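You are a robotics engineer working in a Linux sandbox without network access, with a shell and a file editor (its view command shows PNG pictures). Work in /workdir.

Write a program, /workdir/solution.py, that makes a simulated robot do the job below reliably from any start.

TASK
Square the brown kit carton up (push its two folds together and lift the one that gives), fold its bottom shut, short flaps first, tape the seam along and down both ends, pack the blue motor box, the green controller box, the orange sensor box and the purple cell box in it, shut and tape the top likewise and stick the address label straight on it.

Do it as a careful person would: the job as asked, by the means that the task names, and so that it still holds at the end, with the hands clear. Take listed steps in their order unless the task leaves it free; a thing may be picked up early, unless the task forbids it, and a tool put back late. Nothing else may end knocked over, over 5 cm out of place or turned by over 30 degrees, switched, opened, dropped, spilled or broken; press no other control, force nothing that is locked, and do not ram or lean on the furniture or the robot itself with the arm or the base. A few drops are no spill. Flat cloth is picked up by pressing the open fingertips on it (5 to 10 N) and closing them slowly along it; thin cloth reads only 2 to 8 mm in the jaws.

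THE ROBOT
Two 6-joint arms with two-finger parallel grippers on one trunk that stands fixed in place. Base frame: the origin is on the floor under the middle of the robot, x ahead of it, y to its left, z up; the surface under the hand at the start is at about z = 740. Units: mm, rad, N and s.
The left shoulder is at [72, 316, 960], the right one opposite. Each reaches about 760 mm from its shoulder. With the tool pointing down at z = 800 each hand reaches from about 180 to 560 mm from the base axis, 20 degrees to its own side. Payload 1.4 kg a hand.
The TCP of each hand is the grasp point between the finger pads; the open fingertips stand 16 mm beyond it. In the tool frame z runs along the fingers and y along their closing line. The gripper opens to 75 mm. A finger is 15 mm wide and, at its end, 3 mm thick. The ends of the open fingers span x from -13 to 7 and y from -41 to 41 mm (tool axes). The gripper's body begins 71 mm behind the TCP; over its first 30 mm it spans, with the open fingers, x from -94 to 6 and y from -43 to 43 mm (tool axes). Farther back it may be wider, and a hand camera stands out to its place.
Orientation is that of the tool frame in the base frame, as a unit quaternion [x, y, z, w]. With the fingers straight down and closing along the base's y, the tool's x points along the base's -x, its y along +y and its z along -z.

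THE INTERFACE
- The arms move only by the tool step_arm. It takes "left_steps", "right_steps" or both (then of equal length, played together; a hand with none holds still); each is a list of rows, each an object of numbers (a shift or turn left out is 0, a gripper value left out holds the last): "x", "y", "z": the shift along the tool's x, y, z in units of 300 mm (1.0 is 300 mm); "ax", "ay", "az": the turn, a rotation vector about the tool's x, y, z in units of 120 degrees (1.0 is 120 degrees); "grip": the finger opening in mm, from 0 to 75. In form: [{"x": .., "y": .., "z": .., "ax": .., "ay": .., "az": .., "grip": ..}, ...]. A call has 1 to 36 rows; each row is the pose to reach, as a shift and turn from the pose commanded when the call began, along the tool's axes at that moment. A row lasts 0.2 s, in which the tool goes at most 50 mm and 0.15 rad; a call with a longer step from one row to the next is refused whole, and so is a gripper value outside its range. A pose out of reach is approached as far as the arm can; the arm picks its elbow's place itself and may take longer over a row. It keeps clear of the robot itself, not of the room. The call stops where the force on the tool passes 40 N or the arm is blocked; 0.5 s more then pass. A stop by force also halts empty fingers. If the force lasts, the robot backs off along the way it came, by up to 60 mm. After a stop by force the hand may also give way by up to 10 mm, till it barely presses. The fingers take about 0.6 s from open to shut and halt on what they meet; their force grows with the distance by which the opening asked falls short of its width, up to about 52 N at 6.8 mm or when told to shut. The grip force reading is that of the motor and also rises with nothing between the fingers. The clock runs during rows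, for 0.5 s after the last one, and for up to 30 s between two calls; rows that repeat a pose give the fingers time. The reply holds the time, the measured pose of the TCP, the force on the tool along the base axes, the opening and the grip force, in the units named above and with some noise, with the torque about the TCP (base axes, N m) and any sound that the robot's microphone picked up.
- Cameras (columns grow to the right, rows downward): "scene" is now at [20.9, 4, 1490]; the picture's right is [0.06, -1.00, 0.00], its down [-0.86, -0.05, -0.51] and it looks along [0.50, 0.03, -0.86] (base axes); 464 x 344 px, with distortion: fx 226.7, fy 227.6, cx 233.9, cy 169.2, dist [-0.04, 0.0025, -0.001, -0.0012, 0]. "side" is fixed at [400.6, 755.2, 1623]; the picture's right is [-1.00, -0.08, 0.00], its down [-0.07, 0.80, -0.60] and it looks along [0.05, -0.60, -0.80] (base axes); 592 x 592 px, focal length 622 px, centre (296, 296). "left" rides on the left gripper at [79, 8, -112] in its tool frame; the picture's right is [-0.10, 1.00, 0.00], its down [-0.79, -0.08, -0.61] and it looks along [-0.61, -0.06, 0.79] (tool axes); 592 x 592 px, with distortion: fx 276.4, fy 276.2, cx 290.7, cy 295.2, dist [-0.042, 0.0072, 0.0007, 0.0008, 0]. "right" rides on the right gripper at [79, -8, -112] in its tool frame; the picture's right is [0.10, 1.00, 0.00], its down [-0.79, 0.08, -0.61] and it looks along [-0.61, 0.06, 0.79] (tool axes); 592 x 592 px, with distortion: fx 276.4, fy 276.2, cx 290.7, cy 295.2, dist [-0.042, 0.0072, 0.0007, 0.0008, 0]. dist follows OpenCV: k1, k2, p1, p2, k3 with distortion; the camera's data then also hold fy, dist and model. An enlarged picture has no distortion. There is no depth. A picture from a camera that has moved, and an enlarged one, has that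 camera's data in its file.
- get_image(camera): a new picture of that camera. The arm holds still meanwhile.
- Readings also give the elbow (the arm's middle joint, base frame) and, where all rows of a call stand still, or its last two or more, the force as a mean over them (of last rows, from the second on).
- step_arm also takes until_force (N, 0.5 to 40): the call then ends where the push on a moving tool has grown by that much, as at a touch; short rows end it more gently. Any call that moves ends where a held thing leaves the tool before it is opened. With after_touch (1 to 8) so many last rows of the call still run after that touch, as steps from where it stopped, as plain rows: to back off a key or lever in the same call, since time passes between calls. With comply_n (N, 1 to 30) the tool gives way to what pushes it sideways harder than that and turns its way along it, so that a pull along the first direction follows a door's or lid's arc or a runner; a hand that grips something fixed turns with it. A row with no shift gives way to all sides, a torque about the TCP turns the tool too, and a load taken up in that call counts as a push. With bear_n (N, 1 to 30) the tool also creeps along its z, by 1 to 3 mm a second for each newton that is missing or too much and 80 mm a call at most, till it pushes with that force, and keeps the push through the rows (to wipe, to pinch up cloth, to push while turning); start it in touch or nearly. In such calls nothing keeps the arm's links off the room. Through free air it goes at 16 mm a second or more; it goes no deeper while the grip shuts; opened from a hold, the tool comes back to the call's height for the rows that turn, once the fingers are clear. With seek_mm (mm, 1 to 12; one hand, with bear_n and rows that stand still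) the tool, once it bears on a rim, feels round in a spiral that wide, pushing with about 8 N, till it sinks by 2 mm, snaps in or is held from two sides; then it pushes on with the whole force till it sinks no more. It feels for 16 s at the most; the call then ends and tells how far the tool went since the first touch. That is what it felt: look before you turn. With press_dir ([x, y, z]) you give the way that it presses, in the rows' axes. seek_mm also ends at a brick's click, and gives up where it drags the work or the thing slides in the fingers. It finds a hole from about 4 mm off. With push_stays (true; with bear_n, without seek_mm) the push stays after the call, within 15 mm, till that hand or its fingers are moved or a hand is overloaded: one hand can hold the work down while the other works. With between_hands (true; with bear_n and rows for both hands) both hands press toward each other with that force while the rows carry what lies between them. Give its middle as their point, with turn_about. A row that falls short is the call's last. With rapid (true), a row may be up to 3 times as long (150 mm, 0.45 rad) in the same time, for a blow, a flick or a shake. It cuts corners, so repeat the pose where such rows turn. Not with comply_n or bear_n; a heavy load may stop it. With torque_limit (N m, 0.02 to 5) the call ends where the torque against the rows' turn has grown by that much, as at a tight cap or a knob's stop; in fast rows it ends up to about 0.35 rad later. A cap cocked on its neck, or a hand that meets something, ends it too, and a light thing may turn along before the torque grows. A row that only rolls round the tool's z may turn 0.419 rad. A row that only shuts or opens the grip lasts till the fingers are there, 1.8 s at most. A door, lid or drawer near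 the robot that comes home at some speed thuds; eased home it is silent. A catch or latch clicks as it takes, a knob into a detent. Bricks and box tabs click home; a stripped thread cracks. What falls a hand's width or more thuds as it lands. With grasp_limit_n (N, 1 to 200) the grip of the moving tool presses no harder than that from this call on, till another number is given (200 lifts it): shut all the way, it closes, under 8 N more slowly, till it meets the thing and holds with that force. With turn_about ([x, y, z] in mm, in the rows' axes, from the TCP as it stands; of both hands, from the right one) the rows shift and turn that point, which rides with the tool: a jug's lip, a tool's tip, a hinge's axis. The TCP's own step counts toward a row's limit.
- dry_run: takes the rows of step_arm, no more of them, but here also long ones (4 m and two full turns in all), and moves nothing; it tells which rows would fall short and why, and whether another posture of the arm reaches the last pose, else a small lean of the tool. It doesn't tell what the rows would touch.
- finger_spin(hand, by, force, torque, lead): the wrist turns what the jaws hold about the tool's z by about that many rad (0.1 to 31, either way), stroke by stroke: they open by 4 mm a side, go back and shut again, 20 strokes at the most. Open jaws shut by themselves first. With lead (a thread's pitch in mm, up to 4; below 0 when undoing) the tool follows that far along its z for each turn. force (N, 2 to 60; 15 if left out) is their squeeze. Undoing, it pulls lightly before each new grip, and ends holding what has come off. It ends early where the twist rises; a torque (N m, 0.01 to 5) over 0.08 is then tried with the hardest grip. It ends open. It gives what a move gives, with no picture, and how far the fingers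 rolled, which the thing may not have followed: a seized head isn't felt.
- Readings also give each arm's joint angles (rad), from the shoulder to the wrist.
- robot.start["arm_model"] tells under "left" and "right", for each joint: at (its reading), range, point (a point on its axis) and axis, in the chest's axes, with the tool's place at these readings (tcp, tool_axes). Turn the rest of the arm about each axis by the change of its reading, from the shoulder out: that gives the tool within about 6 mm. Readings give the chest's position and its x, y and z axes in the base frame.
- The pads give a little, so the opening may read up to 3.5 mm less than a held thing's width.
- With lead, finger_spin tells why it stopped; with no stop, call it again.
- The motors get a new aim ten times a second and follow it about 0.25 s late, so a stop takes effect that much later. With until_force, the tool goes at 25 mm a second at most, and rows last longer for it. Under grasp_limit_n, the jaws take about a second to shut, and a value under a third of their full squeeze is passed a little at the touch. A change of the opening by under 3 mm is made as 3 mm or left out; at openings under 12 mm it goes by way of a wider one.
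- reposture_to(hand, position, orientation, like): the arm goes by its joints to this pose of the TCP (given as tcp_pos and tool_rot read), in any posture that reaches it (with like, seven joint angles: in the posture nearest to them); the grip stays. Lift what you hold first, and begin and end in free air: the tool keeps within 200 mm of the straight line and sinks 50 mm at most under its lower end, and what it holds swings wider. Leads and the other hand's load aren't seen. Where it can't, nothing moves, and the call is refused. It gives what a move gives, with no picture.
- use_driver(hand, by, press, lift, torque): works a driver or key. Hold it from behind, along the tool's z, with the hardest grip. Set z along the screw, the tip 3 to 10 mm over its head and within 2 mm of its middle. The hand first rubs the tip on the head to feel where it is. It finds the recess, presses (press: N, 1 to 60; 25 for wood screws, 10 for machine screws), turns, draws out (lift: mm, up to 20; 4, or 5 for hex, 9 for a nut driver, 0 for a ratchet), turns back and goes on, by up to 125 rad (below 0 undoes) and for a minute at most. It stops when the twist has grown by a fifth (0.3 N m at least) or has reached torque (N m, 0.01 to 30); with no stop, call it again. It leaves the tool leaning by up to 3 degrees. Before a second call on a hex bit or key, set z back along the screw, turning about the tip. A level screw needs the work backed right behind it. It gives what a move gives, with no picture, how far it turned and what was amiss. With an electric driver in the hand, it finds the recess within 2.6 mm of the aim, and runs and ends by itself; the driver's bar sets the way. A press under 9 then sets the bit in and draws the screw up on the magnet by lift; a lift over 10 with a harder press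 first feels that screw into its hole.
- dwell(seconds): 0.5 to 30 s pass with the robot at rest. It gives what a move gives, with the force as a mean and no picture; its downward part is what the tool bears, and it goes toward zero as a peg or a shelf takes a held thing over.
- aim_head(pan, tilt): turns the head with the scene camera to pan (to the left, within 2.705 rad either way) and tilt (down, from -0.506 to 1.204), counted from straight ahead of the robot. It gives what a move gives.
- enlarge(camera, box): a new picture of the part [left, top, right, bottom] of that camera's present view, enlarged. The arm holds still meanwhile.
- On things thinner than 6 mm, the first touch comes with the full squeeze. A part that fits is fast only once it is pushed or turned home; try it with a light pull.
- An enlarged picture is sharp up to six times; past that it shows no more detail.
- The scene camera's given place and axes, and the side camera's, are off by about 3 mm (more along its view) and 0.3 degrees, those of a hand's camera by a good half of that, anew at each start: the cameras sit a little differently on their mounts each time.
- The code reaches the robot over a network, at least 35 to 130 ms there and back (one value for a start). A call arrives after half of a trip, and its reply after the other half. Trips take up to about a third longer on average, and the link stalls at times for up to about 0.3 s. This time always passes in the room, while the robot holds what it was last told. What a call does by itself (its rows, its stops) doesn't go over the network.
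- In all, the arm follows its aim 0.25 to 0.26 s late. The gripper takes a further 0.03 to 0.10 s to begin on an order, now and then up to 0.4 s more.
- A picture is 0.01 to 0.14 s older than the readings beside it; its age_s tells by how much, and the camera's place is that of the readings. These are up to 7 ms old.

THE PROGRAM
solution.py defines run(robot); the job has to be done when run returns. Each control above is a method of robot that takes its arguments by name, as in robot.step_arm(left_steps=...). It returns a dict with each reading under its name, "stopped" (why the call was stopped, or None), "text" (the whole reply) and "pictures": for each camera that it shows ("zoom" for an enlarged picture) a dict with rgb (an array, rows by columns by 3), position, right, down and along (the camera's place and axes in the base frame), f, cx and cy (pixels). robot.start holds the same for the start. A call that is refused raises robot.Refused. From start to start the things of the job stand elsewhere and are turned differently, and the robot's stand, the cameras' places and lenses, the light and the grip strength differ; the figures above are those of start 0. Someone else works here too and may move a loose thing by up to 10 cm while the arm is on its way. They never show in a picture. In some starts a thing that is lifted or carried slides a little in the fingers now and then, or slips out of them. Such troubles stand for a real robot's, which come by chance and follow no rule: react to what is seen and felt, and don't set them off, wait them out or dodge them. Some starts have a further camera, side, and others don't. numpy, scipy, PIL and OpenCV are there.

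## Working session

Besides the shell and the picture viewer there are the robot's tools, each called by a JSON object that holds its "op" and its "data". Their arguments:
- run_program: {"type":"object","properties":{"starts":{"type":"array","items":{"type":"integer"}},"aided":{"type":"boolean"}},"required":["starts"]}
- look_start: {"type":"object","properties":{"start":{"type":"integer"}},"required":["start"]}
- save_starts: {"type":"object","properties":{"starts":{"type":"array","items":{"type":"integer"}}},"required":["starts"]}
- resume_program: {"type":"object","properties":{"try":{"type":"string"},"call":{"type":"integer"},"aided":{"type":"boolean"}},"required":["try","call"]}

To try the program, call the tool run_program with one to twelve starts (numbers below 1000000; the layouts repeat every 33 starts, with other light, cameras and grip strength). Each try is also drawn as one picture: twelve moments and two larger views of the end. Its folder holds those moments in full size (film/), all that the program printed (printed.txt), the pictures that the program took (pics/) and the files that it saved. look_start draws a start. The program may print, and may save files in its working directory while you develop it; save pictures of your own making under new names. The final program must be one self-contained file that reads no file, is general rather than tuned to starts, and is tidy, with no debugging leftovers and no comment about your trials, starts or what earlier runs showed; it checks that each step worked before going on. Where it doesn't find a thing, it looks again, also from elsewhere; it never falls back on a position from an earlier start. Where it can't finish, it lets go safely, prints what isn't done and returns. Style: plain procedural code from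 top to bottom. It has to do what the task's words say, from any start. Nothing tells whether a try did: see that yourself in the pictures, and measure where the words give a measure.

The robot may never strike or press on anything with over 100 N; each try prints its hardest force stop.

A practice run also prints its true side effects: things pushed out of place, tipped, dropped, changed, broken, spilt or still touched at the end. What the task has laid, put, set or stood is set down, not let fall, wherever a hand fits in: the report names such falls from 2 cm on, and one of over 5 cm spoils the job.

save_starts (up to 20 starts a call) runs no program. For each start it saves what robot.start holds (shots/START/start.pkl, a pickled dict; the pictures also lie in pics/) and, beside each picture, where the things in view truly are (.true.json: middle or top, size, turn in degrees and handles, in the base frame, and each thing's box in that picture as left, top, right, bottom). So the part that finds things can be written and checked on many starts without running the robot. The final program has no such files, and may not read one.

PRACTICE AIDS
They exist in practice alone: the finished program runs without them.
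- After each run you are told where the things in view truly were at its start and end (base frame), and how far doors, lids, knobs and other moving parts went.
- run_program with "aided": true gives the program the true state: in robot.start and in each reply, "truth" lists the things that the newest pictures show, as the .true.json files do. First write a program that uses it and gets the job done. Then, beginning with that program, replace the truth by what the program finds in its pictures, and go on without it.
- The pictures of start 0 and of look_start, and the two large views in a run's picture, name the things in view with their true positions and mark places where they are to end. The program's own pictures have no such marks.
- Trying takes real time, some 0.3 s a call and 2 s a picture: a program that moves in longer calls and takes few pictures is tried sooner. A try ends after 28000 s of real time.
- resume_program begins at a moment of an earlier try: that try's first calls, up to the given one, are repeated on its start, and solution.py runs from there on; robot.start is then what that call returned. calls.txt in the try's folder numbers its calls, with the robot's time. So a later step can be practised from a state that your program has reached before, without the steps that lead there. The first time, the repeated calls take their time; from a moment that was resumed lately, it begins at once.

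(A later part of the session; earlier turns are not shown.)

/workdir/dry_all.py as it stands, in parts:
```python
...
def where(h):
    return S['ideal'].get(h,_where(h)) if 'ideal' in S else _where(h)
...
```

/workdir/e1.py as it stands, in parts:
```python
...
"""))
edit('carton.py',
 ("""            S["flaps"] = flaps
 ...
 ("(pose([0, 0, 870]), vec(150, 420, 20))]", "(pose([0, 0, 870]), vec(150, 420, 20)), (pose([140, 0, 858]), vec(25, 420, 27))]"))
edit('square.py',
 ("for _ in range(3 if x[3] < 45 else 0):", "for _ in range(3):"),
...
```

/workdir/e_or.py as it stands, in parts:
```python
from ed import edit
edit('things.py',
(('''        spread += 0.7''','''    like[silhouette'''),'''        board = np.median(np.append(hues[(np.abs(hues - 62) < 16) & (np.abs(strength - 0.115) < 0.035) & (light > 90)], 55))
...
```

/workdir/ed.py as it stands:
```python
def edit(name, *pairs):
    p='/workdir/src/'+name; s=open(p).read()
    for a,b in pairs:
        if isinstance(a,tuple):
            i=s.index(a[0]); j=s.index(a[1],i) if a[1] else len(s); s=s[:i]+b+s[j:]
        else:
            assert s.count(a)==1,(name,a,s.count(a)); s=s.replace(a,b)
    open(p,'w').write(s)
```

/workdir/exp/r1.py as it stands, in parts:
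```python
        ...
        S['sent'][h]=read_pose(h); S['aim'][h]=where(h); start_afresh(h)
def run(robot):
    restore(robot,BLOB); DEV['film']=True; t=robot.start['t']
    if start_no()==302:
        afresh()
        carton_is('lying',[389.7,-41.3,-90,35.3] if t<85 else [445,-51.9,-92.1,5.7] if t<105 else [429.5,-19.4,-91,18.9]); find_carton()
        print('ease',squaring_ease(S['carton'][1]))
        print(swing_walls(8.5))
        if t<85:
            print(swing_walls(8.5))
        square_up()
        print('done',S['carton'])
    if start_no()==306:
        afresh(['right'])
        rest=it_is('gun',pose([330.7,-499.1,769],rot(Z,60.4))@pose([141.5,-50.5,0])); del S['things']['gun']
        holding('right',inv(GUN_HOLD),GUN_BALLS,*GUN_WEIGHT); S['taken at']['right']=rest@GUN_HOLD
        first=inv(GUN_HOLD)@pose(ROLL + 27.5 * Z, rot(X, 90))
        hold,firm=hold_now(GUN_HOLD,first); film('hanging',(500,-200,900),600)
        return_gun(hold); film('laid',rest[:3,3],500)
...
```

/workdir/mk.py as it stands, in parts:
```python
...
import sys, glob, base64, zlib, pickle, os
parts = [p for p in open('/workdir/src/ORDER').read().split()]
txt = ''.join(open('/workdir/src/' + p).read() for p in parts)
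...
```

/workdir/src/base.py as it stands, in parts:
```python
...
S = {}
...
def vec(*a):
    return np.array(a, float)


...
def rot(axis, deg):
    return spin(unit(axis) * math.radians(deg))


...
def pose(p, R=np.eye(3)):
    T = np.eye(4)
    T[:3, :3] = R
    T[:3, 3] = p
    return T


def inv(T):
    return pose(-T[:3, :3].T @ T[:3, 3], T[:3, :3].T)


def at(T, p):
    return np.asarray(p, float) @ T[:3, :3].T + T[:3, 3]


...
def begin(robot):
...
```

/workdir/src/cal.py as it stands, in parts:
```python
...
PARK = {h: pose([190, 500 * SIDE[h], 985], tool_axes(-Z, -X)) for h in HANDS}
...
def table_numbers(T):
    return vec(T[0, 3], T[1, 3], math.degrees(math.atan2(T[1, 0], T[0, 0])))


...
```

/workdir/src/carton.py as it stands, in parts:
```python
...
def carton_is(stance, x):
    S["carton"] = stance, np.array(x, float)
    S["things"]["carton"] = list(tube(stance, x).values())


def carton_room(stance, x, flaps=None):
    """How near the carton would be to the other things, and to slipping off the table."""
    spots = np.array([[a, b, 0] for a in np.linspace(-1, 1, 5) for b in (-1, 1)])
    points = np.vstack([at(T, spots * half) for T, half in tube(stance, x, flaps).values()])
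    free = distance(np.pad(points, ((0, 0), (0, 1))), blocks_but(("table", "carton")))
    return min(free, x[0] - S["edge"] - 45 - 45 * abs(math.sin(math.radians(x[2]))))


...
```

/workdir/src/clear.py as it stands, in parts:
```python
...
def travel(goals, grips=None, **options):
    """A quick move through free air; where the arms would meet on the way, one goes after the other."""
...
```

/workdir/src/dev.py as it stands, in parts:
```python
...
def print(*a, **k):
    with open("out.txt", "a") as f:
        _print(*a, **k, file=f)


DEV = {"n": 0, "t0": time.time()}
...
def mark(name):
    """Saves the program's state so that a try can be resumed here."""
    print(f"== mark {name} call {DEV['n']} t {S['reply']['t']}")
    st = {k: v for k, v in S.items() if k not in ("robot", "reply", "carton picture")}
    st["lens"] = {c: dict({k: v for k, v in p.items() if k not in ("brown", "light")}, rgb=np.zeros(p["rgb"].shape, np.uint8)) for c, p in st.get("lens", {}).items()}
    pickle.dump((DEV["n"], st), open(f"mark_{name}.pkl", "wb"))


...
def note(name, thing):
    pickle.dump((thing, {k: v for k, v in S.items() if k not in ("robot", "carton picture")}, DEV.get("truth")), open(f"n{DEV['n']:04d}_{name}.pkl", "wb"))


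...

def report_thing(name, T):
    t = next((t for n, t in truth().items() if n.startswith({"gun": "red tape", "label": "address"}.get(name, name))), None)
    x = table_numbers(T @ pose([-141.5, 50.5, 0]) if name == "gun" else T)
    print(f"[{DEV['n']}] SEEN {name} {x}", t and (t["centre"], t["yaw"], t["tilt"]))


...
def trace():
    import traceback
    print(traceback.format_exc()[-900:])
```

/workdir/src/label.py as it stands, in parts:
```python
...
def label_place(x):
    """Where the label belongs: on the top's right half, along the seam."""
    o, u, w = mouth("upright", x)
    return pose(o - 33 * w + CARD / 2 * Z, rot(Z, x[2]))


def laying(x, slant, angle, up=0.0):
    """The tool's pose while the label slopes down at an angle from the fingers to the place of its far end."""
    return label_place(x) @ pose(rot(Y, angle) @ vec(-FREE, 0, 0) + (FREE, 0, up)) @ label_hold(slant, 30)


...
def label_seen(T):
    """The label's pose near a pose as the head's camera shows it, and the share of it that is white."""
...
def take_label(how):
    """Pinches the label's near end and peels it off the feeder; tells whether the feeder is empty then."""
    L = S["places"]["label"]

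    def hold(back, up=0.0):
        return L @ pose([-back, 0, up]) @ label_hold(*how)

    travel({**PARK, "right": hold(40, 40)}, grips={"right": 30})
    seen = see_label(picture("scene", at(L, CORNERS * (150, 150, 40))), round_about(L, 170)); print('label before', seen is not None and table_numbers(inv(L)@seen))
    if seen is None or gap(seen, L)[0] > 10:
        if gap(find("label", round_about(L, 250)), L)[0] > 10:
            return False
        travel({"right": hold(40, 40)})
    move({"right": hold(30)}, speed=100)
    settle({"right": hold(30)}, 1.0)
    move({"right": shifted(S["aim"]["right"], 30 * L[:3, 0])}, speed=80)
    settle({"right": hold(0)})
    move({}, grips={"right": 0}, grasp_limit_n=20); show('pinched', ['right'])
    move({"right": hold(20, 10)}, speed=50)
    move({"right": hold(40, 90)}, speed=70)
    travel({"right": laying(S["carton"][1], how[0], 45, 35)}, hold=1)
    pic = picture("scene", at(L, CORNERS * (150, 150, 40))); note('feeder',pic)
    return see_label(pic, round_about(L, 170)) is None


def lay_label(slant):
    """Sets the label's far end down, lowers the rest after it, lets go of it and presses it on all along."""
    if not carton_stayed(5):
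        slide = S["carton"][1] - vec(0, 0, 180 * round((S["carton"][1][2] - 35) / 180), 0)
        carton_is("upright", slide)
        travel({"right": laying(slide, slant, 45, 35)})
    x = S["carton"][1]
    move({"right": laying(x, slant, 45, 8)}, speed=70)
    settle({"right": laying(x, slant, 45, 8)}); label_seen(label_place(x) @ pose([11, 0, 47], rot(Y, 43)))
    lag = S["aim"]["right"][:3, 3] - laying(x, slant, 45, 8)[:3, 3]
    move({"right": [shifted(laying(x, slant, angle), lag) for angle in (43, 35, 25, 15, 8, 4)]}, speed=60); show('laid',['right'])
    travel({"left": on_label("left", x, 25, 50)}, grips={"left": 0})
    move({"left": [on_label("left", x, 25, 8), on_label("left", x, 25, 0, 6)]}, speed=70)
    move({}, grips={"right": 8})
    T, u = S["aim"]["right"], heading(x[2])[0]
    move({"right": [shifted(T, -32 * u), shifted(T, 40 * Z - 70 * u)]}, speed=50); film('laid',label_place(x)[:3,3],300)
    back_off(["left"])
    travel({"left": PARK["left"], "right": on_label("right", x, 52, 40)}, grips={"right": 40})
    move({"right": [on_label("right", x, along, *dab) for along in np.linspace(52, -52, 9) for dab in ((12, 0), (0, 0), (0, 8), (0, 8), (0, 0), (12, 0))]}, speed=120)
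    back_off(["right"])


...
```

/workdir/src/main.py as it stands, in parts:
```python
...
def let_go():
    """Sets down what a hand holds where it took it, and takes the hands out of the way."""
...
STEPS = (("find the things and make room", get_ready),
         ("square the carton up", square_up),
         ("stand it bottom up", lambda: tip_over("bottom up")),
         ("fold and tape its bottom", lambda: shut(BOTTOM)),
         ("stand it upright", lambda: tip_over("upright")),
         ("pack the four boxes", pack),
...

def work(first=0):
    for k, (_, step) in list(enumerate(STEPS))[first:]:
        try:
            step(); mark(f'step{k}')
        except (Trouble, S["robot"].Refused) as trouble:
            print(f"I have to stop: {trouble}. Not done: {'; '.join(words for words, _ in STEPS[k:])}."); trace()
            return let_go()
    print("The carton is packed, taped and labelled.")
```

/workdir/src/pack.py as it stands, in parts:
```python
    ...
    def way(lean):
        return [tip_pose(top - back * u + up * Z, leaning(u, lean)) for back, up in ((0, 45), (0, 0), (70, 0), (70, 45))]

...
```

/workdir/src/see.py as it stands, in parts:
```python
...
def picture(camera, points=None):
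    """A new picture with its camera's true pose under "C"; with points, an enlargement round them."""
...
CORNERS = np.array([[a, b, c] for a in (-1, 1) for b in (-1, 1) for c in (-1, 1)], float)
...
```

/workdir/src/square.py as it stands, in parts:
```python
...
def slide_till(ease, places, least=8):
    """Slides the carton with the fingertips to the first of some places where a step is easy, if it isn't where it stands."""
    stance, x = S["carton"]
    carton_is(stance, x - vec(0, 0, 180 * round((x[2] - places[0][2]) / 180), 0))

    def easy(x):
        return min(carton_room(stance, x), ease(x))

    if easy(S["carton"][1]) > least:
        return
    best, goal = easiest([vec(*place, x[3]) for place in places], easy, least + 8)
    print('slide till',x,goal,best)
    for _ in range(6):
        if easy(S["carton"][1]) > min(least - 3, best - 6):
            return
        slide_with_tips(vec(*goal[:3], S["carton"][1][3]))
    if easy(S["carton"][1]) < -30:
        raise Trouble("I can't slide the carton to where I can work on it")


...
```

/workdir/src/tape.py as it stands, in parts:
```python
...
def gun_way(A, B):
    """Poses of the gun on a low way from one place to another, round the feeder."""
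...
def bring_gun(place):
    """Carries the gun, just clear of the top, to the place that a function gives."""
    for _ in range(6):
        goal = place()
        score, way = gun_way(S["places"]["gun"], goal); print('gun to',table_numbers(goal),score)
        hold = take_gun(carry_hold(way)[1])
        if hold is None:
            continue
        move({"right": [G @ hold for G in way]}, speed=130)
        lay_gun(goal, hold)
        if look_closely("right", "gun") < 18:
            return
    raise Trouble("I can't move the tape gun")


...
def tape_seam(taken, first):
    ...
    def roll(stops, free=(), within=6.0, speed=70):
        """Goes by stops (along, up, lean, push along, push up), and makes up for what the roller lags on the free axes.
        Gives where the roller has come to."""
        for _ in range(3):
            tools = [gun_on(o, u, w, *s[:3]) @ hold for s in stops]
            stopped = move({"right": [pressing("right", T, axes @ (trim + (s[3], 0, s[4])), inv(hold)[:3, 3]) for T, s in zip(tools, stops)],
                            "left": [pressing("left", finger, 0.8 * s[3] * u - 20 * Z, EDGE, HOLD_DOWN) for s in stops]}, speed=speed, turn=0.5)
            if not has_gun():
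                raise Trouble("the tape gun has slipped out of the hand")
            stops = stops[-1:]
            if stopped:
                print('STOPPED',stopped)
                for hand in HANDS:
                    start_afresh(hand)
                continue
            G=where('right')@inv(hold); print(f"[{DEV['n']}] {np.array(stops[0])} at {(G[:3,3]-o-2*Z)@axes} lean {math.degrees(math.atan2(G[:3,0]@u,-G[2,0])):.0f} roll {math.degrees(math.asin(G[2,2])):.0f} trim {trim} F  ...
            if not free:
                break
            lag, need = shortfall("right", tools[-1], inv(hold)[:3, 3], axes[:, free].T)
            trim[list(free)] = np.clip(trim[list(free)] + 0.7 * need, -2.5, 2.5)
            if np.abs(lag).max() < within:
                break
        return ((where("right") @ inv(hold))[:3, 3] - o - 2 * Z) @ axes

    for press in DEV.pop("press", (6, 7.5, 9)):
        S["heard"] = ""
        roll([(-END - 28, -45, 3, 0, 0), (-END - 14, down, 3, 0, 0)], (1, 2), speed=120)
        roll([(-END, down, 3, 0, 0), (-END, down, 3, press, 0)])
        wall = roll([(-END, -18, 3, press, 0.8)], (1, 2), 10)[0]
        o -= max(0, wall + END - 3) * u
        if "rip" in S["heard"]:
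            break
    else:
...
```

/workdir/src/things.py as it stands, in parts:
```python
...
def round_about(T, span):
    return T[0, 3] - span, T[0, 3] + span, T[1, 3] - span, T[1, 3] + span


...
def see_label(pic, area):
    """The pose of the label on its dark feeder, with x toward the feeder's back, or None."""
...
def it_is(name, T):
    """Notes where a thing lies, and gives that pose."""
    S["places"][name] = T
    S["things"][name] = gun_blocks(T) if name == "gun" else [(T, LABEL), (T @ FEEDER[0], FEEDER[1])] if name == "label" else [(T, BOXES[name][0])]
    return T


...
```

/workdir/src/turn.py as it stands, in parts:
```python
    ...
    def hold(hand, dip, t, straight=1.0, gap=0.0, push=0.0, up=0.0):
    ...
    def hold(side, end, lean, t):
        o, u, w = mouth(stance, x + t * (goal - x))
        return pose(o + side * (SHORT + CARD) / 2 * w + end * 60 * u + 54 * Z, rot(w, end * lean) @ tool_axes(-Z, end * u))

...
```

```bash
cd /workdir; cat src/turn.py src/flaps.py
```

```text
# ---------------------------------------------------------------- turning the carton over

HEEL = vec(-10, 0, 16)


def squeeze_pose(point, inward, dip):
    """Both fingertips on an end wall, their line dip off the upright; the fingers stay nearly level, as they slide otherwise."""
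    slant = max(math.radians(64), math.acos(min(1.0, 0.22 / math.sin(math.radians(np.clip(dip, 5, 90))))))
    ahead = np.cross(Z, inward) * -np.sign(inward[1])
    d = math.cos(math.radians(dip)) * ahead - math.sin(math.radians(dip)) * Z
    return tip_pose(point, tool_axes(math.cos(slant) * d + math.sin(slant) * inward, -inward), HEEL)


def bearing(p):
    """The way from between the shoulders to a place, in degrees; both arms reach alike across it."""
    return math.degrees(math.atan2(p[1], p[0] - 60))


TURNS = {"lying": ("bottom up", -90, 90), "bottom up": ("on end", 0, -90), "on end": ("upright", 0, -90)}
SQUEEZE = 14.0


def plan_turn(stance, x, goal, facing, spot):
    """A quarter turn between the hands, which take the carton at a spot so far ahead of and above its middle, turn it to face
    a way, tip it over and set it down at goal. Gives how easy that is, the hands' poses along it, and the carton's numbers after it."""
    then, yaw, angle = TURNS[stance]
    skew = (x[2] - yaw - facing + 90) % 180 - 90
    level = pose(carton_pose(stance, x)[:3, 3], rot(Z, facing + skew))
    corners = np.vstack([at(inv(level) @ T, CORNERS * half) for T, half in tube(stance, x).values()])
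    half, after = HALF[int(yaw == 0)], vec(*goal, facing + yaw, 90)

    def hold(hand, dip, t, straight=1.0, gap=0.0, push=0.0, up=0.0):
        R = rot(Z, facing + skew * (1 - straight)) @ rot(Y, angle * t)
        middle = vec(*(x[:2] + (t + straight) / 2 * (goal - x[:2])), TABLE + up - (corners @ R[2]).min())
        middle -= np.sign(angle) * t * up * heading(facing)[0]
        own = np.interp(straight, (0, 1), (np.clip(facing + skew, *sorted((bearing(x) / 2 - 4, bearing(x) / 2 + 4))), facing))
        inward, front = -SIDE[hand] * R[:, 1], -SIDE[hand] * rot(Z, own) @ Y
        shear = spot[1] / math.tan(math.radians(x[3])) if push == 0 and t == 0 and stance == "lying" else 0
        point = middle + R @ vec(spot[0], -shear, spot[1]) - (half + gap + 20 * np.linalg.norm(inward - front)) * inward
        return pressing(hand, squeeze_pose(point, front, dip), push * inward + 0.03 * up * Z, HEEL)

    def dip_at(hand, t):
        for dip in range(120, 83, -6) if (angle < 0) == (t == 0) else range(15, 52, 6):
            if all(reach_margin(hand, [hold(hand, dip, t, *how)]) > least
                   for least, *how in ((0.04, t, 35, 0, 15), (0.04, 1, 0, 0, 25), (-0.025, 1, 0, SQUEEZE, -6 * t), (-0.025, 1, 0, SQUEEZE, 25))):
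                return dip

    ends = {h: (dip_at(h, 0), dip_at(h, 1)) for h in HANDS}
    if None in ends["left"] + ends["right"]:
        return -1000, None, None
    sweep = np.sign(angle) * min(80, *(abs(b - a) for a, b in ends.values()))

    def both(t, straight=1.0, **how):
        return {h: hold(h, (sum(ends[h]) - sweep) / 2 + sweep * t, t, straight, **how) for h in HANDS}

    keys = [both(0, 0, gap=20), both(0), both(1), both(1, gap=20)]
    free = min(12, carton_room(then, after) - 5, *(room(h, [k[h] for k in keys], 40, ["carton"]) for h in HANDS))
    return free + min(0.3 * abs(sweep), 2 * (abs(sweep) - 64)), both, after


def turning(both):
    """The hands' poses for a quarter turn, in its parts: beside the carton, taking it up, tipping it, setting it down, letting go."""
    return ([both(0, 0, gap=35, up=15), both(0, 0, gap=18)],
            [both(0, 0), both(0, 0, push=0.6 * SQUEEZE), both(0, 0.5, push=0.6 * SQUEEZE), both(0, push=SQUEEZE), both(0, push=SQUEEZE, up=25)],
            [both(t, push=SQUEEZE, up=25) for t in np.linspace(0, 1, 7)[1:]],
            [both(1, push=SQUEEZE * 0.7, up=-6)],
            [both(1), both(1, gap=35, up=15)])


def best_turn(stance, x):
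    spots = {"lying": [(-32, 10), (-32, 30)], "bottom up": [(30, 33)], "on end": [(31, 28), (31, 10)]}[stance]
    plans = []
    for dx, dy, share, spot in itertools.product((0, -20, 25, 50), (0, -25, 25), (0.3, 0.8), spots):
        goal = vec(420 + dx, dy)
        score, both, after = plan_turn(stance, x, goal, share * bearing(goal), spot)
        if both:
            plans.append((score - 0.04 * math.hypot(dx, dy), both, after))
    for score, both, after in sorted(plans, key=lambda plan: -plan[0]):
        parts = turning(both)
        if min(reach_margin(h, poses) for h, poses in by_hand(sum(parts, [])).items()) > -0.04:
            return score, parts, after
    return -1000, None, None


def quarter_turn():
    """Tips the carton over between the hands to its next stance; where that isn't easy, slides it to the middle instead."""
    stance, x = S["carton"]
    score, parts, after = best_turn(stance, x)
    print('turn',stance,x,after,score)
    yaw = TURNS[stance][1] + 180 * round((x[2] - TURNS[stance][1]) / 180)
    middle = easiest([vec(a, b, yaw, x[3]) for a in (450, 430) for b in (0, -20, 20)], lambda x: carton_room(stance, x), 25)[1]
    if parts is None or (score < 15 and np.abs(middle - x).max() > 30):
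        return slide_with_tips(middle)
    beside, up, over, down, off = parts
    travel(beside[0], grips={h: 40 for h in HANDS})
    if not carton_stayed(9):
        return
    move(beside[1], speed=120)
    settle(beside[1], 2.5)
    together(up, speed=80); show('lifted'); film('li')
    together(over, speed=120); show('turned'); film('tu')
    together(down, speed=60); show('down'); film('do')
    together(off, speed=100)
    carton_is(TURNS[stance][0], after)
    find_carton([stance])


def tip_over(stance):
    for _ in range(9):
        if S["carton"][0] == stance:
            return
        quarter_turn()
        mark(S["carton"][0].replace(' ','_'))
    raise Trouble("I can't turn the carton over")


def long_flaps_stand():
    return S["flaps"].get(("front", BOTTOM if S["carton"][0] == "bottom up" else TOP), 0) < 30


def slide(goal):
    """Pinches a standing long flap near one end and slides the carton over the table with it."""
    stance, x = S["carton"]

    def hold(side, end, lean, t):
        o, u, w = mouth(stance, x + t * (goal - x))
        return pose(o + side * (SHORT + CARD) / 2 * w + end * 60 * u + 54 * Z, rot(w, end * lean) @ tool_axes(-Z, end * u))

    def ease(choice):
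        hand, *how = choice
        ways = [hold(*how, t) for t in np.linspace(0, 1, 5)]
        return min(40, ease_of({hand: ways + [shifted(T, 55 * Z) for T in ways[::4]]}, 50)) - abs(how[2] - 40) / 4

    score, (hand, *how) = easiest(itertools.product(HANDS, (-1, 1), (-1, 1), (40, 48, 20)), ease, 40)
    print('slide',x,goal,hand,how,score)
    if score < -20:
        if np.abs(goal - x).max() < 15:
            raise Trouble("the carton is out of the hands' reach")
        return slide((x + goal) / 2)
    first, last = hold(*how, 0), hold(*how, 1)
    travel({**PARK, hand: shifted(first, 55 * Z)}, grips={hand: 50})
    if not carton_stayed(10):
        return
    move({hand: first}, speed=120)
    settle({hand: first}, 3)
    move({}, grips={hand: 0}, grasp_limit_n=25); show('pinched',[hand])
    if width(hand) > 1:
        move({hand: [hold(*how, t) for t in np.linspace(0, 1, 7)[1:]]}, speed=110, turn=0.6)
        settle({hand: last}, 3); show('slid',[hand])
        carton_is(stance, goal)
    move({}, grips={hand: 40})
    move({hand: shifted(S["aim"][hand], 55 * Z)})
    find_carton()


def bring_carton(ease, xs, yaws):
    """Slides the standing carton to the nearest place where a step is easy, if it isn't where it stands."""
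    stance, x = S["carton"]

    def easy(x):
        free = carton_room(stance, x) - 5
        return free - 30 if free < -5 else min(free, ease(x))

    x = x - vec(0, 0, 180 * round((x[2] - yaws[0]) / 180), 0)
    carton_is(stance, x)
    places = sorted((vec(*p, x[3]) for p in itertools.product(xs, range(-80, 121, 20), yaws)),
                    key=lambda p: np.linalg.norm((p - x)[:2]) + 3 * abs(p[0] - xs[0]) + 5 * abs(p[2] - yaws[0]))
    if min(yaws) - 3 < x[2] < max(yaws) + 3 and easy(x) > 6:
        return
    best, goal = easiest(places, easy, 11)
    print('bring',x,goal,best)
    for _ in range(8):
        x = S["carton"][1]
        if np.abs((x - goal) * (1, 1, 2, 0)).max() < 25 and easy(x) > min(best - 5, 3):
            return
        (slide if long_flaps_stand() else slide_with_tips)(goal)
    if easy(S["carton"][1]) < -30:
        raise Trouble("I can't slide the carton to where I can work on it")


# ---------------------------------------------------------------- folding flaps

HOLD_DOWN, GRIPPING = 121.0, -12.0


def on_flap(hinge, inward, angle, R, radius=None):
    """A fingertip on the outside of a flap that is folded in by an angle: the tool's pose, and the ways into and along the flap."""
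    a = math.radians(angle)
    along, into = math.cos(a) * Z + math.sin(a) * inward, math.cos(a) * inward - math.sin(a) * Z
    radius = radius or np.interp(angle, (-45, 0, 35, 60, 90), (75, 57, 62, 60, 54))
    return tip_pose(hinge + radius * along - np.interp(angle, (110, 165), (4, 11)) * into, R), np.array([into, along])


def on_short_flaps(o, u, w, angle):
    return {h: on_flap(o - SIDE[h] * (LONG + CARD) / 2 * u - CARD * Z + 12 * w, SIDE[h] * u, angle,
                       from_side(h, u, np.interp(angle, (110, 165), (30, 11)), 12)) for h in HANDS}


def on_long_flaps(o, u, w, angle):
    R = {"left": rot(Z, 25) @ from_side("left", -w, 55, 0), "right": from_side("right", -w, 50, 0)}
    return {h: on_flap(o - 10 * u + SIDE[h] * (SHORT + CARD) / 2 * w, -SIDE[h] * w, angle, R[h]) for h in HANDS}


def pushing(step, push=0.0, up=0.0):
    return {h: pressing(h, shifted(T, up * Z), push * ways[0]) for h, (T, ways) in step.items()}


def shortfall(hand, T, tip, ways):
    """How far a point of the tool lags behind its place along some ways, in mm and as the pushes in N that would make up for it."""
    lag = ways @ (at(T, tip) - at(where(hand), tip))
    softness = np.array([ways @ (at(pressing(hand, T, way, tip), tip) - at(T, tip)) for way in ways])
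    return lag, np.linalg.solve(softness.T, lag)


def fold(step, angles, push, trim=None):
    """Both hands fold their flaps in, equally hard and as hard as the creases turn out to need; gives that push, or None if they stick.
    With a trim the fingertips are aimed so much farther up their flaps, and a flap counts as stuck once one of them slides down it."""
    slip = dict.fromkeys(HANDS, 0.5)
    for angle in angles:
        share = min(1.0, angle / 15)
        for _ in range(4):
            if move({h: pressing(h, shifted(T, (trim[h] if trim else 0) * ways[1]), vec(share * push, share * slip[h]) @ ways)
                     for h, (T, ways) in step(angle).items()}, speed=110):
                return None
            lags = {h: shortfall(h, T, TIP, ways) for h, (T, ways) in step(angle).items()}
            if DEV.get('film')==2: snap('s','side',vec(420,0,900),420)
            tell('%d %.1f '%(angle,push)+str({h[0]:(lags[h][0].round().tolist(),round(float(slip[h]),1)) for h in HANDS}))
            if angle < 19:
                break
            if push == 13 and sum(lag[0] for lag, _ in lags.values()) > 22:
                return None
            if trim and angle < 60 and max(lag[1] for lag, _ in lags.values()) > 11:
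                return None
            push = float(np.clip(push + 0.4 * sum(need[0] for _, need in lags.values()), 3, 13))
            slip = {h: np.clip(slip[h] + 0.6 * lags[h][1][1], -2, 3) for h in HANDS}
            if max(lag.max() for lag, _ in lags.values()) < (8 if angle < 80 else 12):
                break
    return push


def short_flaps_ease(stance, x):
    steps = [(on_short_flaps(*mouth(stance, x), angle), *how) for angle, *how in ((-35, 0, 50), (-35, 0, 0), (20, 7, 0), (86, 7, 0), (150, 6, 0), (60, 0, 70))]
    return ease_of(by_hand([pushing(step, 0, up) for step, _, up in steps]), 40, pressed=by_hand([pushing(*step) for step in steps]))


def fold_short_flaps(end, seconds):
    """Folds both short flaps well past level and holds them there, so that they spring back to level. Tells whether they went in."""
    stance = S["carton"][0]
    bring_carton(lambda x: short_flaps_ease(stance, x), (410, 390, 430, 370, 450), (-90, -80, -100, -110))
    frame = mouth(*S["carton"])

    def step(angle):
        return on_short_flaps(*frame, angle)

    travel(pushing(step(-35), 0, 50), grips={h: 40 for h in HANDS})
    if not carton_stayed():
        return False
    together([pushing(step(-35)), pushing(step(-12))], speed=100)
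    push = fold(step, (6, 20, 35, 50), 5.5)
    if push:
        together([pushing(step(42)), pushing(step(20))], speed=110)
        move({}, grips={h: 0 for h in HANDS})
        push = fold(step, (50, 68, 86, 105, 125), push)
    if push:
        together([pushing(step(angle), push) for angle in (138, 150)], speed=110); film('deep')
        call("dwell", seconds=seconds)
        together([pushing(step(138)), pushing(step(120)), pushing(step(95)), pushing(step(60), 0, 20), pushing(step(60), 0, 70)], speed=120)
        S["flaps"].update(folded(SHORT_FLAPS, end, 92))
    else:
        back_off()
    find_carton(folds=[] if push else [folded(SHORT_FLAPS, end, 45)]); film('short')
    return bool(push)


def finger_across(o, u, w, beyond, push, up=0.0, along=-45.0, roll=0.0):
    """The left fingers lying nearly flat over the left long flap, their tips so far beyond the seam; they slide easily unless rolled."""
    T = tip_pose(o + along * u - beyond * w + (2 + up) * Z, rot(Z, 25) @ from_side("left", -w, 70, 0) @ rot(Z, roll), EDGE)
    return pressing("left", T, -push * Z, EDGE, HOLD_DOWN)


def long_flaps_ease(stance, x):
    frame = mouth(stance, x)
    steps = [(on_long_flaps(*frame, angle), *how) for angle, *how in ((-28, 0, 40), (-28, 0, 0), (18, 10, 0), (90, 10, 0))]
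    keys, pressed = by_hand([pushing(step, 0, up) for step, _, up in steps]), by_hand([pushing(*step) for step in steps])
    keys["left"].append(finger_across(*frame, -48, 0, 0, 10))
    pressed["left"] += [finger_across(*frame, 24, 20, roll=GRIPPING), finger_across(*frame, -48, 20, 0, 10)]
    return ease_of(keys, 70, pressed=pressed)


def level_fingers(step):
    """Loads the long flaps a little, anew till both fingertips have the same leverage on them, as the carton is pushed over otherwise.
    Gives the trim for that, or None if a hand is stopped."""
    trim = {"left": 0.0, "right": -4.0}
    for first in (-28, 6, 6):
        together([{h: shifted(T, trim[h] * ways[1]) for h, (T, ways) in step(angle).items()} for angle in (first, -10)], speed=100)
        if not fold(step, (6, 18), 7.4, trim):
            return None
        high = {h: -shortfall(h, T, TIP, ways)[0][1] for h, (T, ways) in step(18).items()}
        if abs(high["left"] - high["right"]) < 3.5:
            break
        trim = {h: np.clip(trim[h] + 2 - high[h], -16, 12) for h in HANDS}; print('trim', trim)
    return trim


def fold_long_flaps(end):
    """Folds both long flaps down; the left fingers end across the seam and hold them there. Tells whether that worked."""
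    o, u, w = mouth(*S["carton"])

    def step(angle):
        return on_long_flaps(o, u, w, angle)

    if long_flaps_stand():
        trim = level_fingers(step)
        push = trim and fold(step, (30,), 6.9, trim)
    else:
        together([pushing(step(angle)) for angle in (-28, 0, 30)], speed=100)
        trim, push = None, 4.0
    if push:
        S["flaps"].update(folded(LONG_FLAPS, end, 50))
        push = fold(step, (43, 58, 74, 90), push, trim)
    aside = on_flap(o + 40 * u - (SHORT + CARD) / 2 * w, w, 90, step(90)["right"][0][:3, :3], 50)[0]
    held = (push and not move({"left": finger_across(o, u, w, -28, push + 4), "right": pressing("right", aside, -(push + 2) * Z)}, speed=80)
            and not move({"left": [finger_across(o, u, w, -14, push - 1, 9), finger_across(o, u, w, 24, min(4, push - 3), 17),
                                   finger_across(o, u, w, 24, min(4, push - 3), 17, roll=GRIPPING),
                                   finger_across(o, u, w, 24, min(20, 2 * push + 4), roll=GRIPPING)]}, speed=80))
    tip = at(where("left"), EDGE) - o; show('both'); print('tip',tip@u,tip@w,tip[2])
    if not held or tip @ w > -7 or tip[2] > 12:
        back_off()
        find_carton(folds=[folded(LONG_FLAPS, end, angle) for angle in (0, 20, 50)])
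        return False
    T = where("right")
    move({"right": [T, shifted(T, 25 * Z - 25 * w), shifted(T, 70 * Z - 110 * w)]}, speed=150)
    S["flaps"].update(folded(WALLS, end, 90))
    carton_is(*S["carton"])
    return True
```

```bash
cd /workdir; python3 - <<'E'
from ed import edit
edit('label.py',('; label_seen(label_place(x) @ pose([11, 0, 47], rot(Y, 43)))',''),
('''    pic = picture("scene", at(L, CORNERS * (150, 150, 40))); note('feeder',pic)
    return see_label(pic, round_about(L, 170)) is None''','''    return on_feeder() is None'''),
('''    seen = see_label(picture("scene", at(L, CORNERS * (150, 150, 40))), round_about(L, 170));''','''    seen = on_feeder();'''),
('''    travel({**PARK, "right": hold(40, 40)}, grips={"right": 30})''','''    def on_feeder():
        return see_label(picture("scene", at(L, CORNERS * (150, 150, 40))), round_about(L, 170))

    travel({**PARK, "right": hold(40, 40)}, grips={"right": 30})'''),
('''        slide = S["carton"][1] - vec(0, 0, 180 * round((S["carton"][1][2] - 35) / 180), 0)
        carton_is("upright", slide)
        travel({"right": laying(slide, slant, 45, 35)})''','''        travel({"right": laying(carton_toward(35), slant, 45, 35)})'''))
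edit('carton.py',('''def carton_room(stance''','''def carton_toward(yaw):
    """The carton's numbers, counted from whichever of its two ends points nearer to a way."""
    stance, x = S["carton"]
    carton_is(stance, x - vec(0, 0, 180 * round((x[2] - yaw) / 180), 0))
    return S["carton"][1]


def carton_room(stance'''))
edit('square.py',('''    stance, x = S["carton"]
    carton_is(stance, x - vec(0, 0, 180 * round((x[2] - places[0][2]) / 180), 0))
''','''    stance, x = S["carton"][0], carton_toward(places[0][2])
'''),('if easy(S["carton"][1]) > least:','if easy(x) > least:'))
edit('turn.py',('''    """Slides the standing carton to the nearest place where a step is easy, if it isn't where it stands."""
    stance, x = S["carton"]
''','''    """Slides the standing carton to the nearest place where a step is easy, if it isn't where it stands."""
    stance, x = S["carton"][0], carton_toward(yaws[0])
'''),('''    x = x - vec(0, 0, 180 * round((x[2] - yaws[0]) / 180), 0)
    carton_is(stance, x)
''',''))
edit('tape.py',('DEV.pop("press", (6, 7.5, 9))','(6, 7.5, 9)'),
('''score, way = gun_way(S["places"]["gun"], goal); print('gun to',table_numbers(goal),score)''','''way = gun_way(S["places"]["gun"], goal)[1]; print('gun to',table_numbers(goal))'''),
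("G=where('right')@inv(hold); print(f\"[{DEV['n']}] {np.array(stops[0])} at {(G[:3,3]-o-2*Z)@axes}","print(f\"[{DEV['n']}] {np.array(stops[0])} at {((G:=where('right')@inv(hold))[:3,3]-o-2*Z)@axes}"))
edit('things.py',('''            report_thing(name, T)
            return it_is(name, T)''','''            report_thing(name, T)
            return it_is(name, T)'''))
edit('main.py',(('def work(first=0):',None),'''def run(robot):
    begin(robot)
    for k, (_, step) in enumerate(STEPS):
        try:
            step(); mark(f'step{k}')
        except Exception as trouble:
            print(f"I have to stop: {trouble}. Not done: {'; '.join(words for words, _ in STEPS[k:])}."); trace()
            return let_go()
    print("The carton is packed, taped and labelled.")
'''))
E
cat >> src/dev.py <<'E'


def work(first=0):
    for k, (_, step) in list(enumerate(STEPS))[first:]:
        try:
            step(); mark(f'step{k}')
        except Exception as trouble:
            print(f"I have to stop: {trouble}. Not done: {'; '.join(words for words, _ in STEPS[k:])}."); trace()
            return let_go()
    print("The carton is packed, taped and labelled.")
E
cat > final.py <<'E'
#!/usr/bin/env python3
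"""Builds the final program (no development calls) from src/ as final_solution.py."""
import ast, re, builtins
DEVS = {'note', 'report', 'report_thing', 'show', 'snap', 'tell', 'film', 'mark', 'tipsnap', 'trace'}
HEAD = '''"""Makes up the kit carton, packs it, tapes it shut and labels it.

The carton is squared up, turned bottom up, folded and taped, turned upright, packed, folded and taped again, and labelled.
The arms are soft, so pushes are made by commanding a pose beyond the contact. All places come from the cameras, which are
first matched to the arms by looking at the flat carton. Poses are 4 x 4 matrices in the base frame, in mm; S holds what is known.
"""
'''
def strip(text, names):
    lines = text.split('\n'); cuts = {}
    dev = lambda s: isinstance(s, ast.Expr) and isinstance(s.value, ast.Call) and getattr(s.value.func, 'id', None) in names
    for node in ast.walk(ast.parse(text)):
        if isinstance(node, ast.If) and all(map(dev, node.body)) and not node.orelse or dev(node):
            assert node.lineno == node.end_lineno, lines[node.lineno - 1]
            cuts[node.lineno - 1] = min(cuts.get(node.lineno - 1, 999), node.col_offset)
    out = []
    for k, line in enumerate(lines):
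        if k in cuts:
            rest = ast.parse(line[cuts[k]:]).body
            assert all(dev(s) or isinstance(s, ast.If) for s in rest), line
            line = line[:cuts[k]].rstrip('; ')
            if not line: continue
        out.append(line)
    return '\n'.join(out)
txt = HEAD + ''.join(strip(open('/workdir/src/' + p).read(), DEVS | ({'print'} if p != 'main.py' else set())) for p in open('/workdir/src/ORDER').read().split())
txt = re.sub(r'\n{4,}', '\n\n\n', txt)
tree = ast.parse(txt)
stored = {n.id for n in ast.walk(tree) if isinstance(n, ast.Name) and isinstance(n.ctx, ast.Store)} | {n.name for n in ast.walk(tree) if isinstance(n, (ast.FunctionDef, ast.ClassDef, ast.ExceptHandler))} | {n.arg for n in ast.walk(tree) if isinstance(n, ast.arg)} | {(a.asname or a.name) for n in ast.walk(tree) if isinstance(n, (ast.Import, ast.ImportFrom)) for a in n.names}
loaded = {n.id for n in ast.walk(tree) if isinstance(n, ast.Name) and isinstance(n.ctx, ast.Load)}
print('undefined', loaded - stored - set(dir(builtins)))
print('unused', stored - loaded)
for f in ast.walk(tree):
    if isinstance(f, ast.FunctionDef):
        st = {n.id for n in ast.walk(f) if isinstance(n, ast.Name) and isinstance(n.ctx, ast.Store)} | {a.arg for a in f.args.args}
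        un = st - {n.id for n in ast.walk(f) if isinstance(n, ast.Name) and isinstance(n.ctx, ast.Load)} - {'_'}
        if un: print('unused in', f.name, un)
top = [n.name for n in tree.body if isinstance(n, ast.FunctionDef)]
print('twice', {n for n in top if top.count(n) > 1}, 'lines', txt.count('\n'), 'widest', max(map(len, txt.split('\n'))))
open('/workdir/final_solution.py', 'w').write(txt)
E
python3 final.py; grep -n "; \|DEV\|print(" final_solution.py | grep -v '"""' | cut -c1-160; cat dry_all.py | head -60
```

```text
undefined set()
unused {None, 'on_plane', 'force', 'run', '_'}
unused in label_place {'u'}
twice set() lines 2287 widest 171
5:first matched to the arms by looking at the flat carton. Poses are 4 x 4 matrices in the base frame, in mm; S holds what is known.
2265:            print(f"The {hand} hand stays where it is: {trouble}.")
2285:            print(f"I have to stop: {trouble}. Not done: {'; '.join(words for words, _ in STEPS[k:])}.")
2287:    print("The carton is packed, taped and labelled.")
"""dry_all.py k...: the whole job after the survey on an ideal robot."""
exec(open("/workdir/lib.py").read()); exec(open("/workdir/lay.py").read().replace("from lib import *",""))
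import time, traceback, builtins
class R:
    class Refused(Exception): pass
    def __init__(s): s.T={h:chain(h,motor_joints(h,PARK[h])[0])[2] for h in HANDS}; s.w={h:75. for h in s.T}; s.t=0; s.start=s.reply()
    def reply(s):
        r={'t':s.t,'stopped':None,'text':'heard: rip snap','pictures':{}}
        for h,T in s.T.items(): r.update({h+'_tcp_pos':T[:3,3].tolist(),h+'_tool_rot':Rotation.from_matrix(T[:3,:3]).as_quat().tolist(),h+'_wrist_force':[0,0,0],h+'_torque':[0,0,0],h+'_width':s.w[h],h+'_finger_force':0})
        return r
    def held(s,h):
        p=s.T[h][:3,3]; P=S['places']
        for n,(half,*_) in BOXES.items():
            if n in S['things'] and np.linalg.norm(P[n][:3,3]-p)<55: return 2*half[1]-1
        return 22 if p[2]<800 else 3
    def step_arm(s,**k):
        DEV['n']+=1
        for h in s.T:
            rows=k.get(h+'_steps')
            if not rows: continue
            P=[s.T[h]@pose(np.array([r['x'],r['y'],r['z']])*300,spin(np.array([r['ax'],r['ay'],r['az']])*math.radians(120))) for r in rows]
            gaps=[gap(a,b) for a,b in zip([s.T[h]]+P,P)]; f=3 if k.get('rapid') else 1
            if not(max(d for d,a in gaps)<=50*f and max(a for d,a in gaps)<=0.15*f): raise s.Refused(str(('too long',h,max(d for d,a in gaps),max(a for d,a in gaps))))
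            s.T[h]=P[-1]; s.w[h]=rows[-1].get('grip',s.w[h]); nr=len(rows)
            if s.w[h]==0 and 'grasp_limit_n' in k: s.w[h]=s.held(h)
        s.t+=0.2*nr+0.5
        return s.reply()
    def __getattr__(s,name): return lambda **k: s.reply()
_where=where
def where(h):
    return S['ideal'].get(h,_where(h)) if 'ideal' in S else _where(h)
_pressing,_move=pressing,move
PR={}
def pressing(h,T,push,point=TIP,most=175.0):
    A=_pressing(h,T,push,point,most); PR[A.tobytes()]=T; return A
def move(paths,**k):
    out=_move(paths,**k)
    for h in paths: S['ideal'][h]=PR.get(S['aim'][h].tobytes(),S['aim'][h]) if not isinstance(paths[h],np.ndarray) and False else PR.get(np.asarray(paths[h]).reshape(-1,4,4)[-1].tobytes(),S['aim'][h])
    return out
settle=lambda *a,**k: None; picture=lambda *a,**k: {'hidden':0}
find_carton=lambda *a,**k: travel(PARK)
carton_stayed=lambda *a:True; look_closely=lambda *a:0; core_in_hand=lambda h:None; find=lambda n,a:it_is(n,S['places'][n])
see_label=lambda *a:None; label_seen=lambda T:(T,1); truth=lambda *a:{}
def trace(): builtins.print('   ',[(f.name,f.lineno) for f in traceback.extract_tb(sys.exc_info()[2])][1:])
def print(*a):
    if isinstance(a[0],str) and (a[0].startswith('[') or a[0] in ('tip','start','label before')) or not isinstance(a[0],str): return
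    builtins.print('  ',*[round(x,1) if isinstance(x,float) else x for x in a])
for k in map(int,sys.argv[1:]):
    t=time.time(); S.clear(); DEV['n']=0; blank(); r=R(); begin(r); keep={n:S[n] for n in ('reply','aim')}; T=layout(k); S.update(keep); S['ideal']={}
    carton_is("lying", [*table_numbers(T @ pose([SHORT / 2, 0, 0])), 2]); builtins.print('== layout',k)
    STEPS=(('gun',lambda:bring_gun(gun_rest)),)+STEPS[1:]
    work(); builtins.print('   sim %.0f s, calls %d, real %.0f'%(r.t,DEV['n'],time.time()-t),flush=True)
```

```bash
cd /workdir && cat final.py && wc -l src/*.py && python3 final.py
```

```text
#!/usr/bin/env python3
"""Builds the final program (no development calls) from src/ as final_solution.py."""
import ast, re, builtins
DEVS = {'note', 'report', 'report_thing', 'show', 'snap', 'tell', 'film', 'mark', 'tipsnap', 'trace'}
HEAD = '''"""Makes up the kit carton, packs it, tapes it shut and labels it.

The carton is squared up, turned bottom up, folded and taped, turned upright, packed, folded and taped again, and labelled.
The arms are soft, so pushes are made by commanding a pose beyond the contact. All places come from the cameras, which are
first matched to the arms by looking at the flat carton. Poses are 4 x 4 matrices in the base frame, in mm; S holds what is known.
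"""
'''
def strip(text, names):
    lines = text.split('\n'); cuts = {}
    dev = lambda s: isinstance(s, ast.Expr) and isinstance(s.value, ast.Call) and getattr(s.value.func, 'id', None) in names
    for node in ast.walk(ast.parse(text)):
        if isinstance(node, ast.If) and all(map(dev, node.body)) and not node.orelse or dev(node):
            assert node.lineno == node.end_lineno, lines[node.lineno - 1]
            cuts[node.lineno - 1] = min(cuts.get(node.lineno - 1, 999), node.col_offset)
    out = []
    for k, line in enumerate(lines):
        if k in cuts:
            rest = ast.parse(line[cuts[k]:]).body
            assert all(dev(s) or isinstance(s, ast.If) for s in rest), line
            line = line[:cuts[k]].rstrip('; ')
            if not line: continue
        out.append(line)
    return '\n'.join(out)
txt = HEAD + ''.join(strip(open('/workdir/src/' + p).read(), DEVS | ({'print'} if p != 'main.py' else set())) for p in open('/workdir/src/ORDER').read().split())
txt = re.sub(r'\n{4,}', '\n\n\n', txt)
tree = ast.parse(txt)
stored = {n.id for n in ast.walk(tree) if isinstance(n, ast.Name) and isinstance(n.ctx, ast.Store)} | {n.name for n in ast.walk(tree) if isinstance(n, (ast.FunctionDef, ast.ClassDef, ast.ExceptHandler))} | {n.arg for n in ast.walk(tree) if isinstance(n, ast.arg)} | {(a.asname or a.name) for n in ast.walk(tree) if isinstance(n, (ast.Import, ast.ImportFrom)) for a in n.names}
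loaded = {n.id for n in ast.walk(tree) if isinstance(n, ast.Name) and isinstance(n.ctx, ast.Load)}
print('undefined', loaded - stored - set(dir(builtins)))
print('unused', stored - loaded)
for f in ast.walk(tree):
    if isinstance(f, ast.FunctionDef):
        st = {n.id for n in ast.walk(f) if isinstance(n, ast.Name) and isinstance(n.ctx, ast.Store)} | {a.arg for a in f.args.args}
        un = st - {n.id for n in ast.walk(f) if isinstance(n, ast.Name) and isinstance(n.ctx, ast.Load)} - {'_'}
        if un: print('unused in', f.name, un)
top = [n.name for n in tree.body if isinstance(n, ast.FunctionDef)]
print('twice', {n for n in top if top.count(n) > 1}, 'lines', txt.count('\n'), 'widest', max(map(len, txt.split('\n'))))
open('/workdir/final_solution.py', 'w').write(txt)
   320 src/base.py
   126 src/cal.py
   183 src/carton.py
    97 src/clear.py
   178 src/dev.py
   157 src/flaps.py
   120 src/label.py
    52 src/main.py
   150 src/pack.py
   239 src/see.py
   208 src/square.py
   280 src/tape.py
   198 src/things.py
   178 src/turn.py
  2486 total
undefined set()
unused {None, 'force', 'on_plane', 'run', '_'}
unused in label_place {'u'}
twice set() lines 2287 widest 171
```

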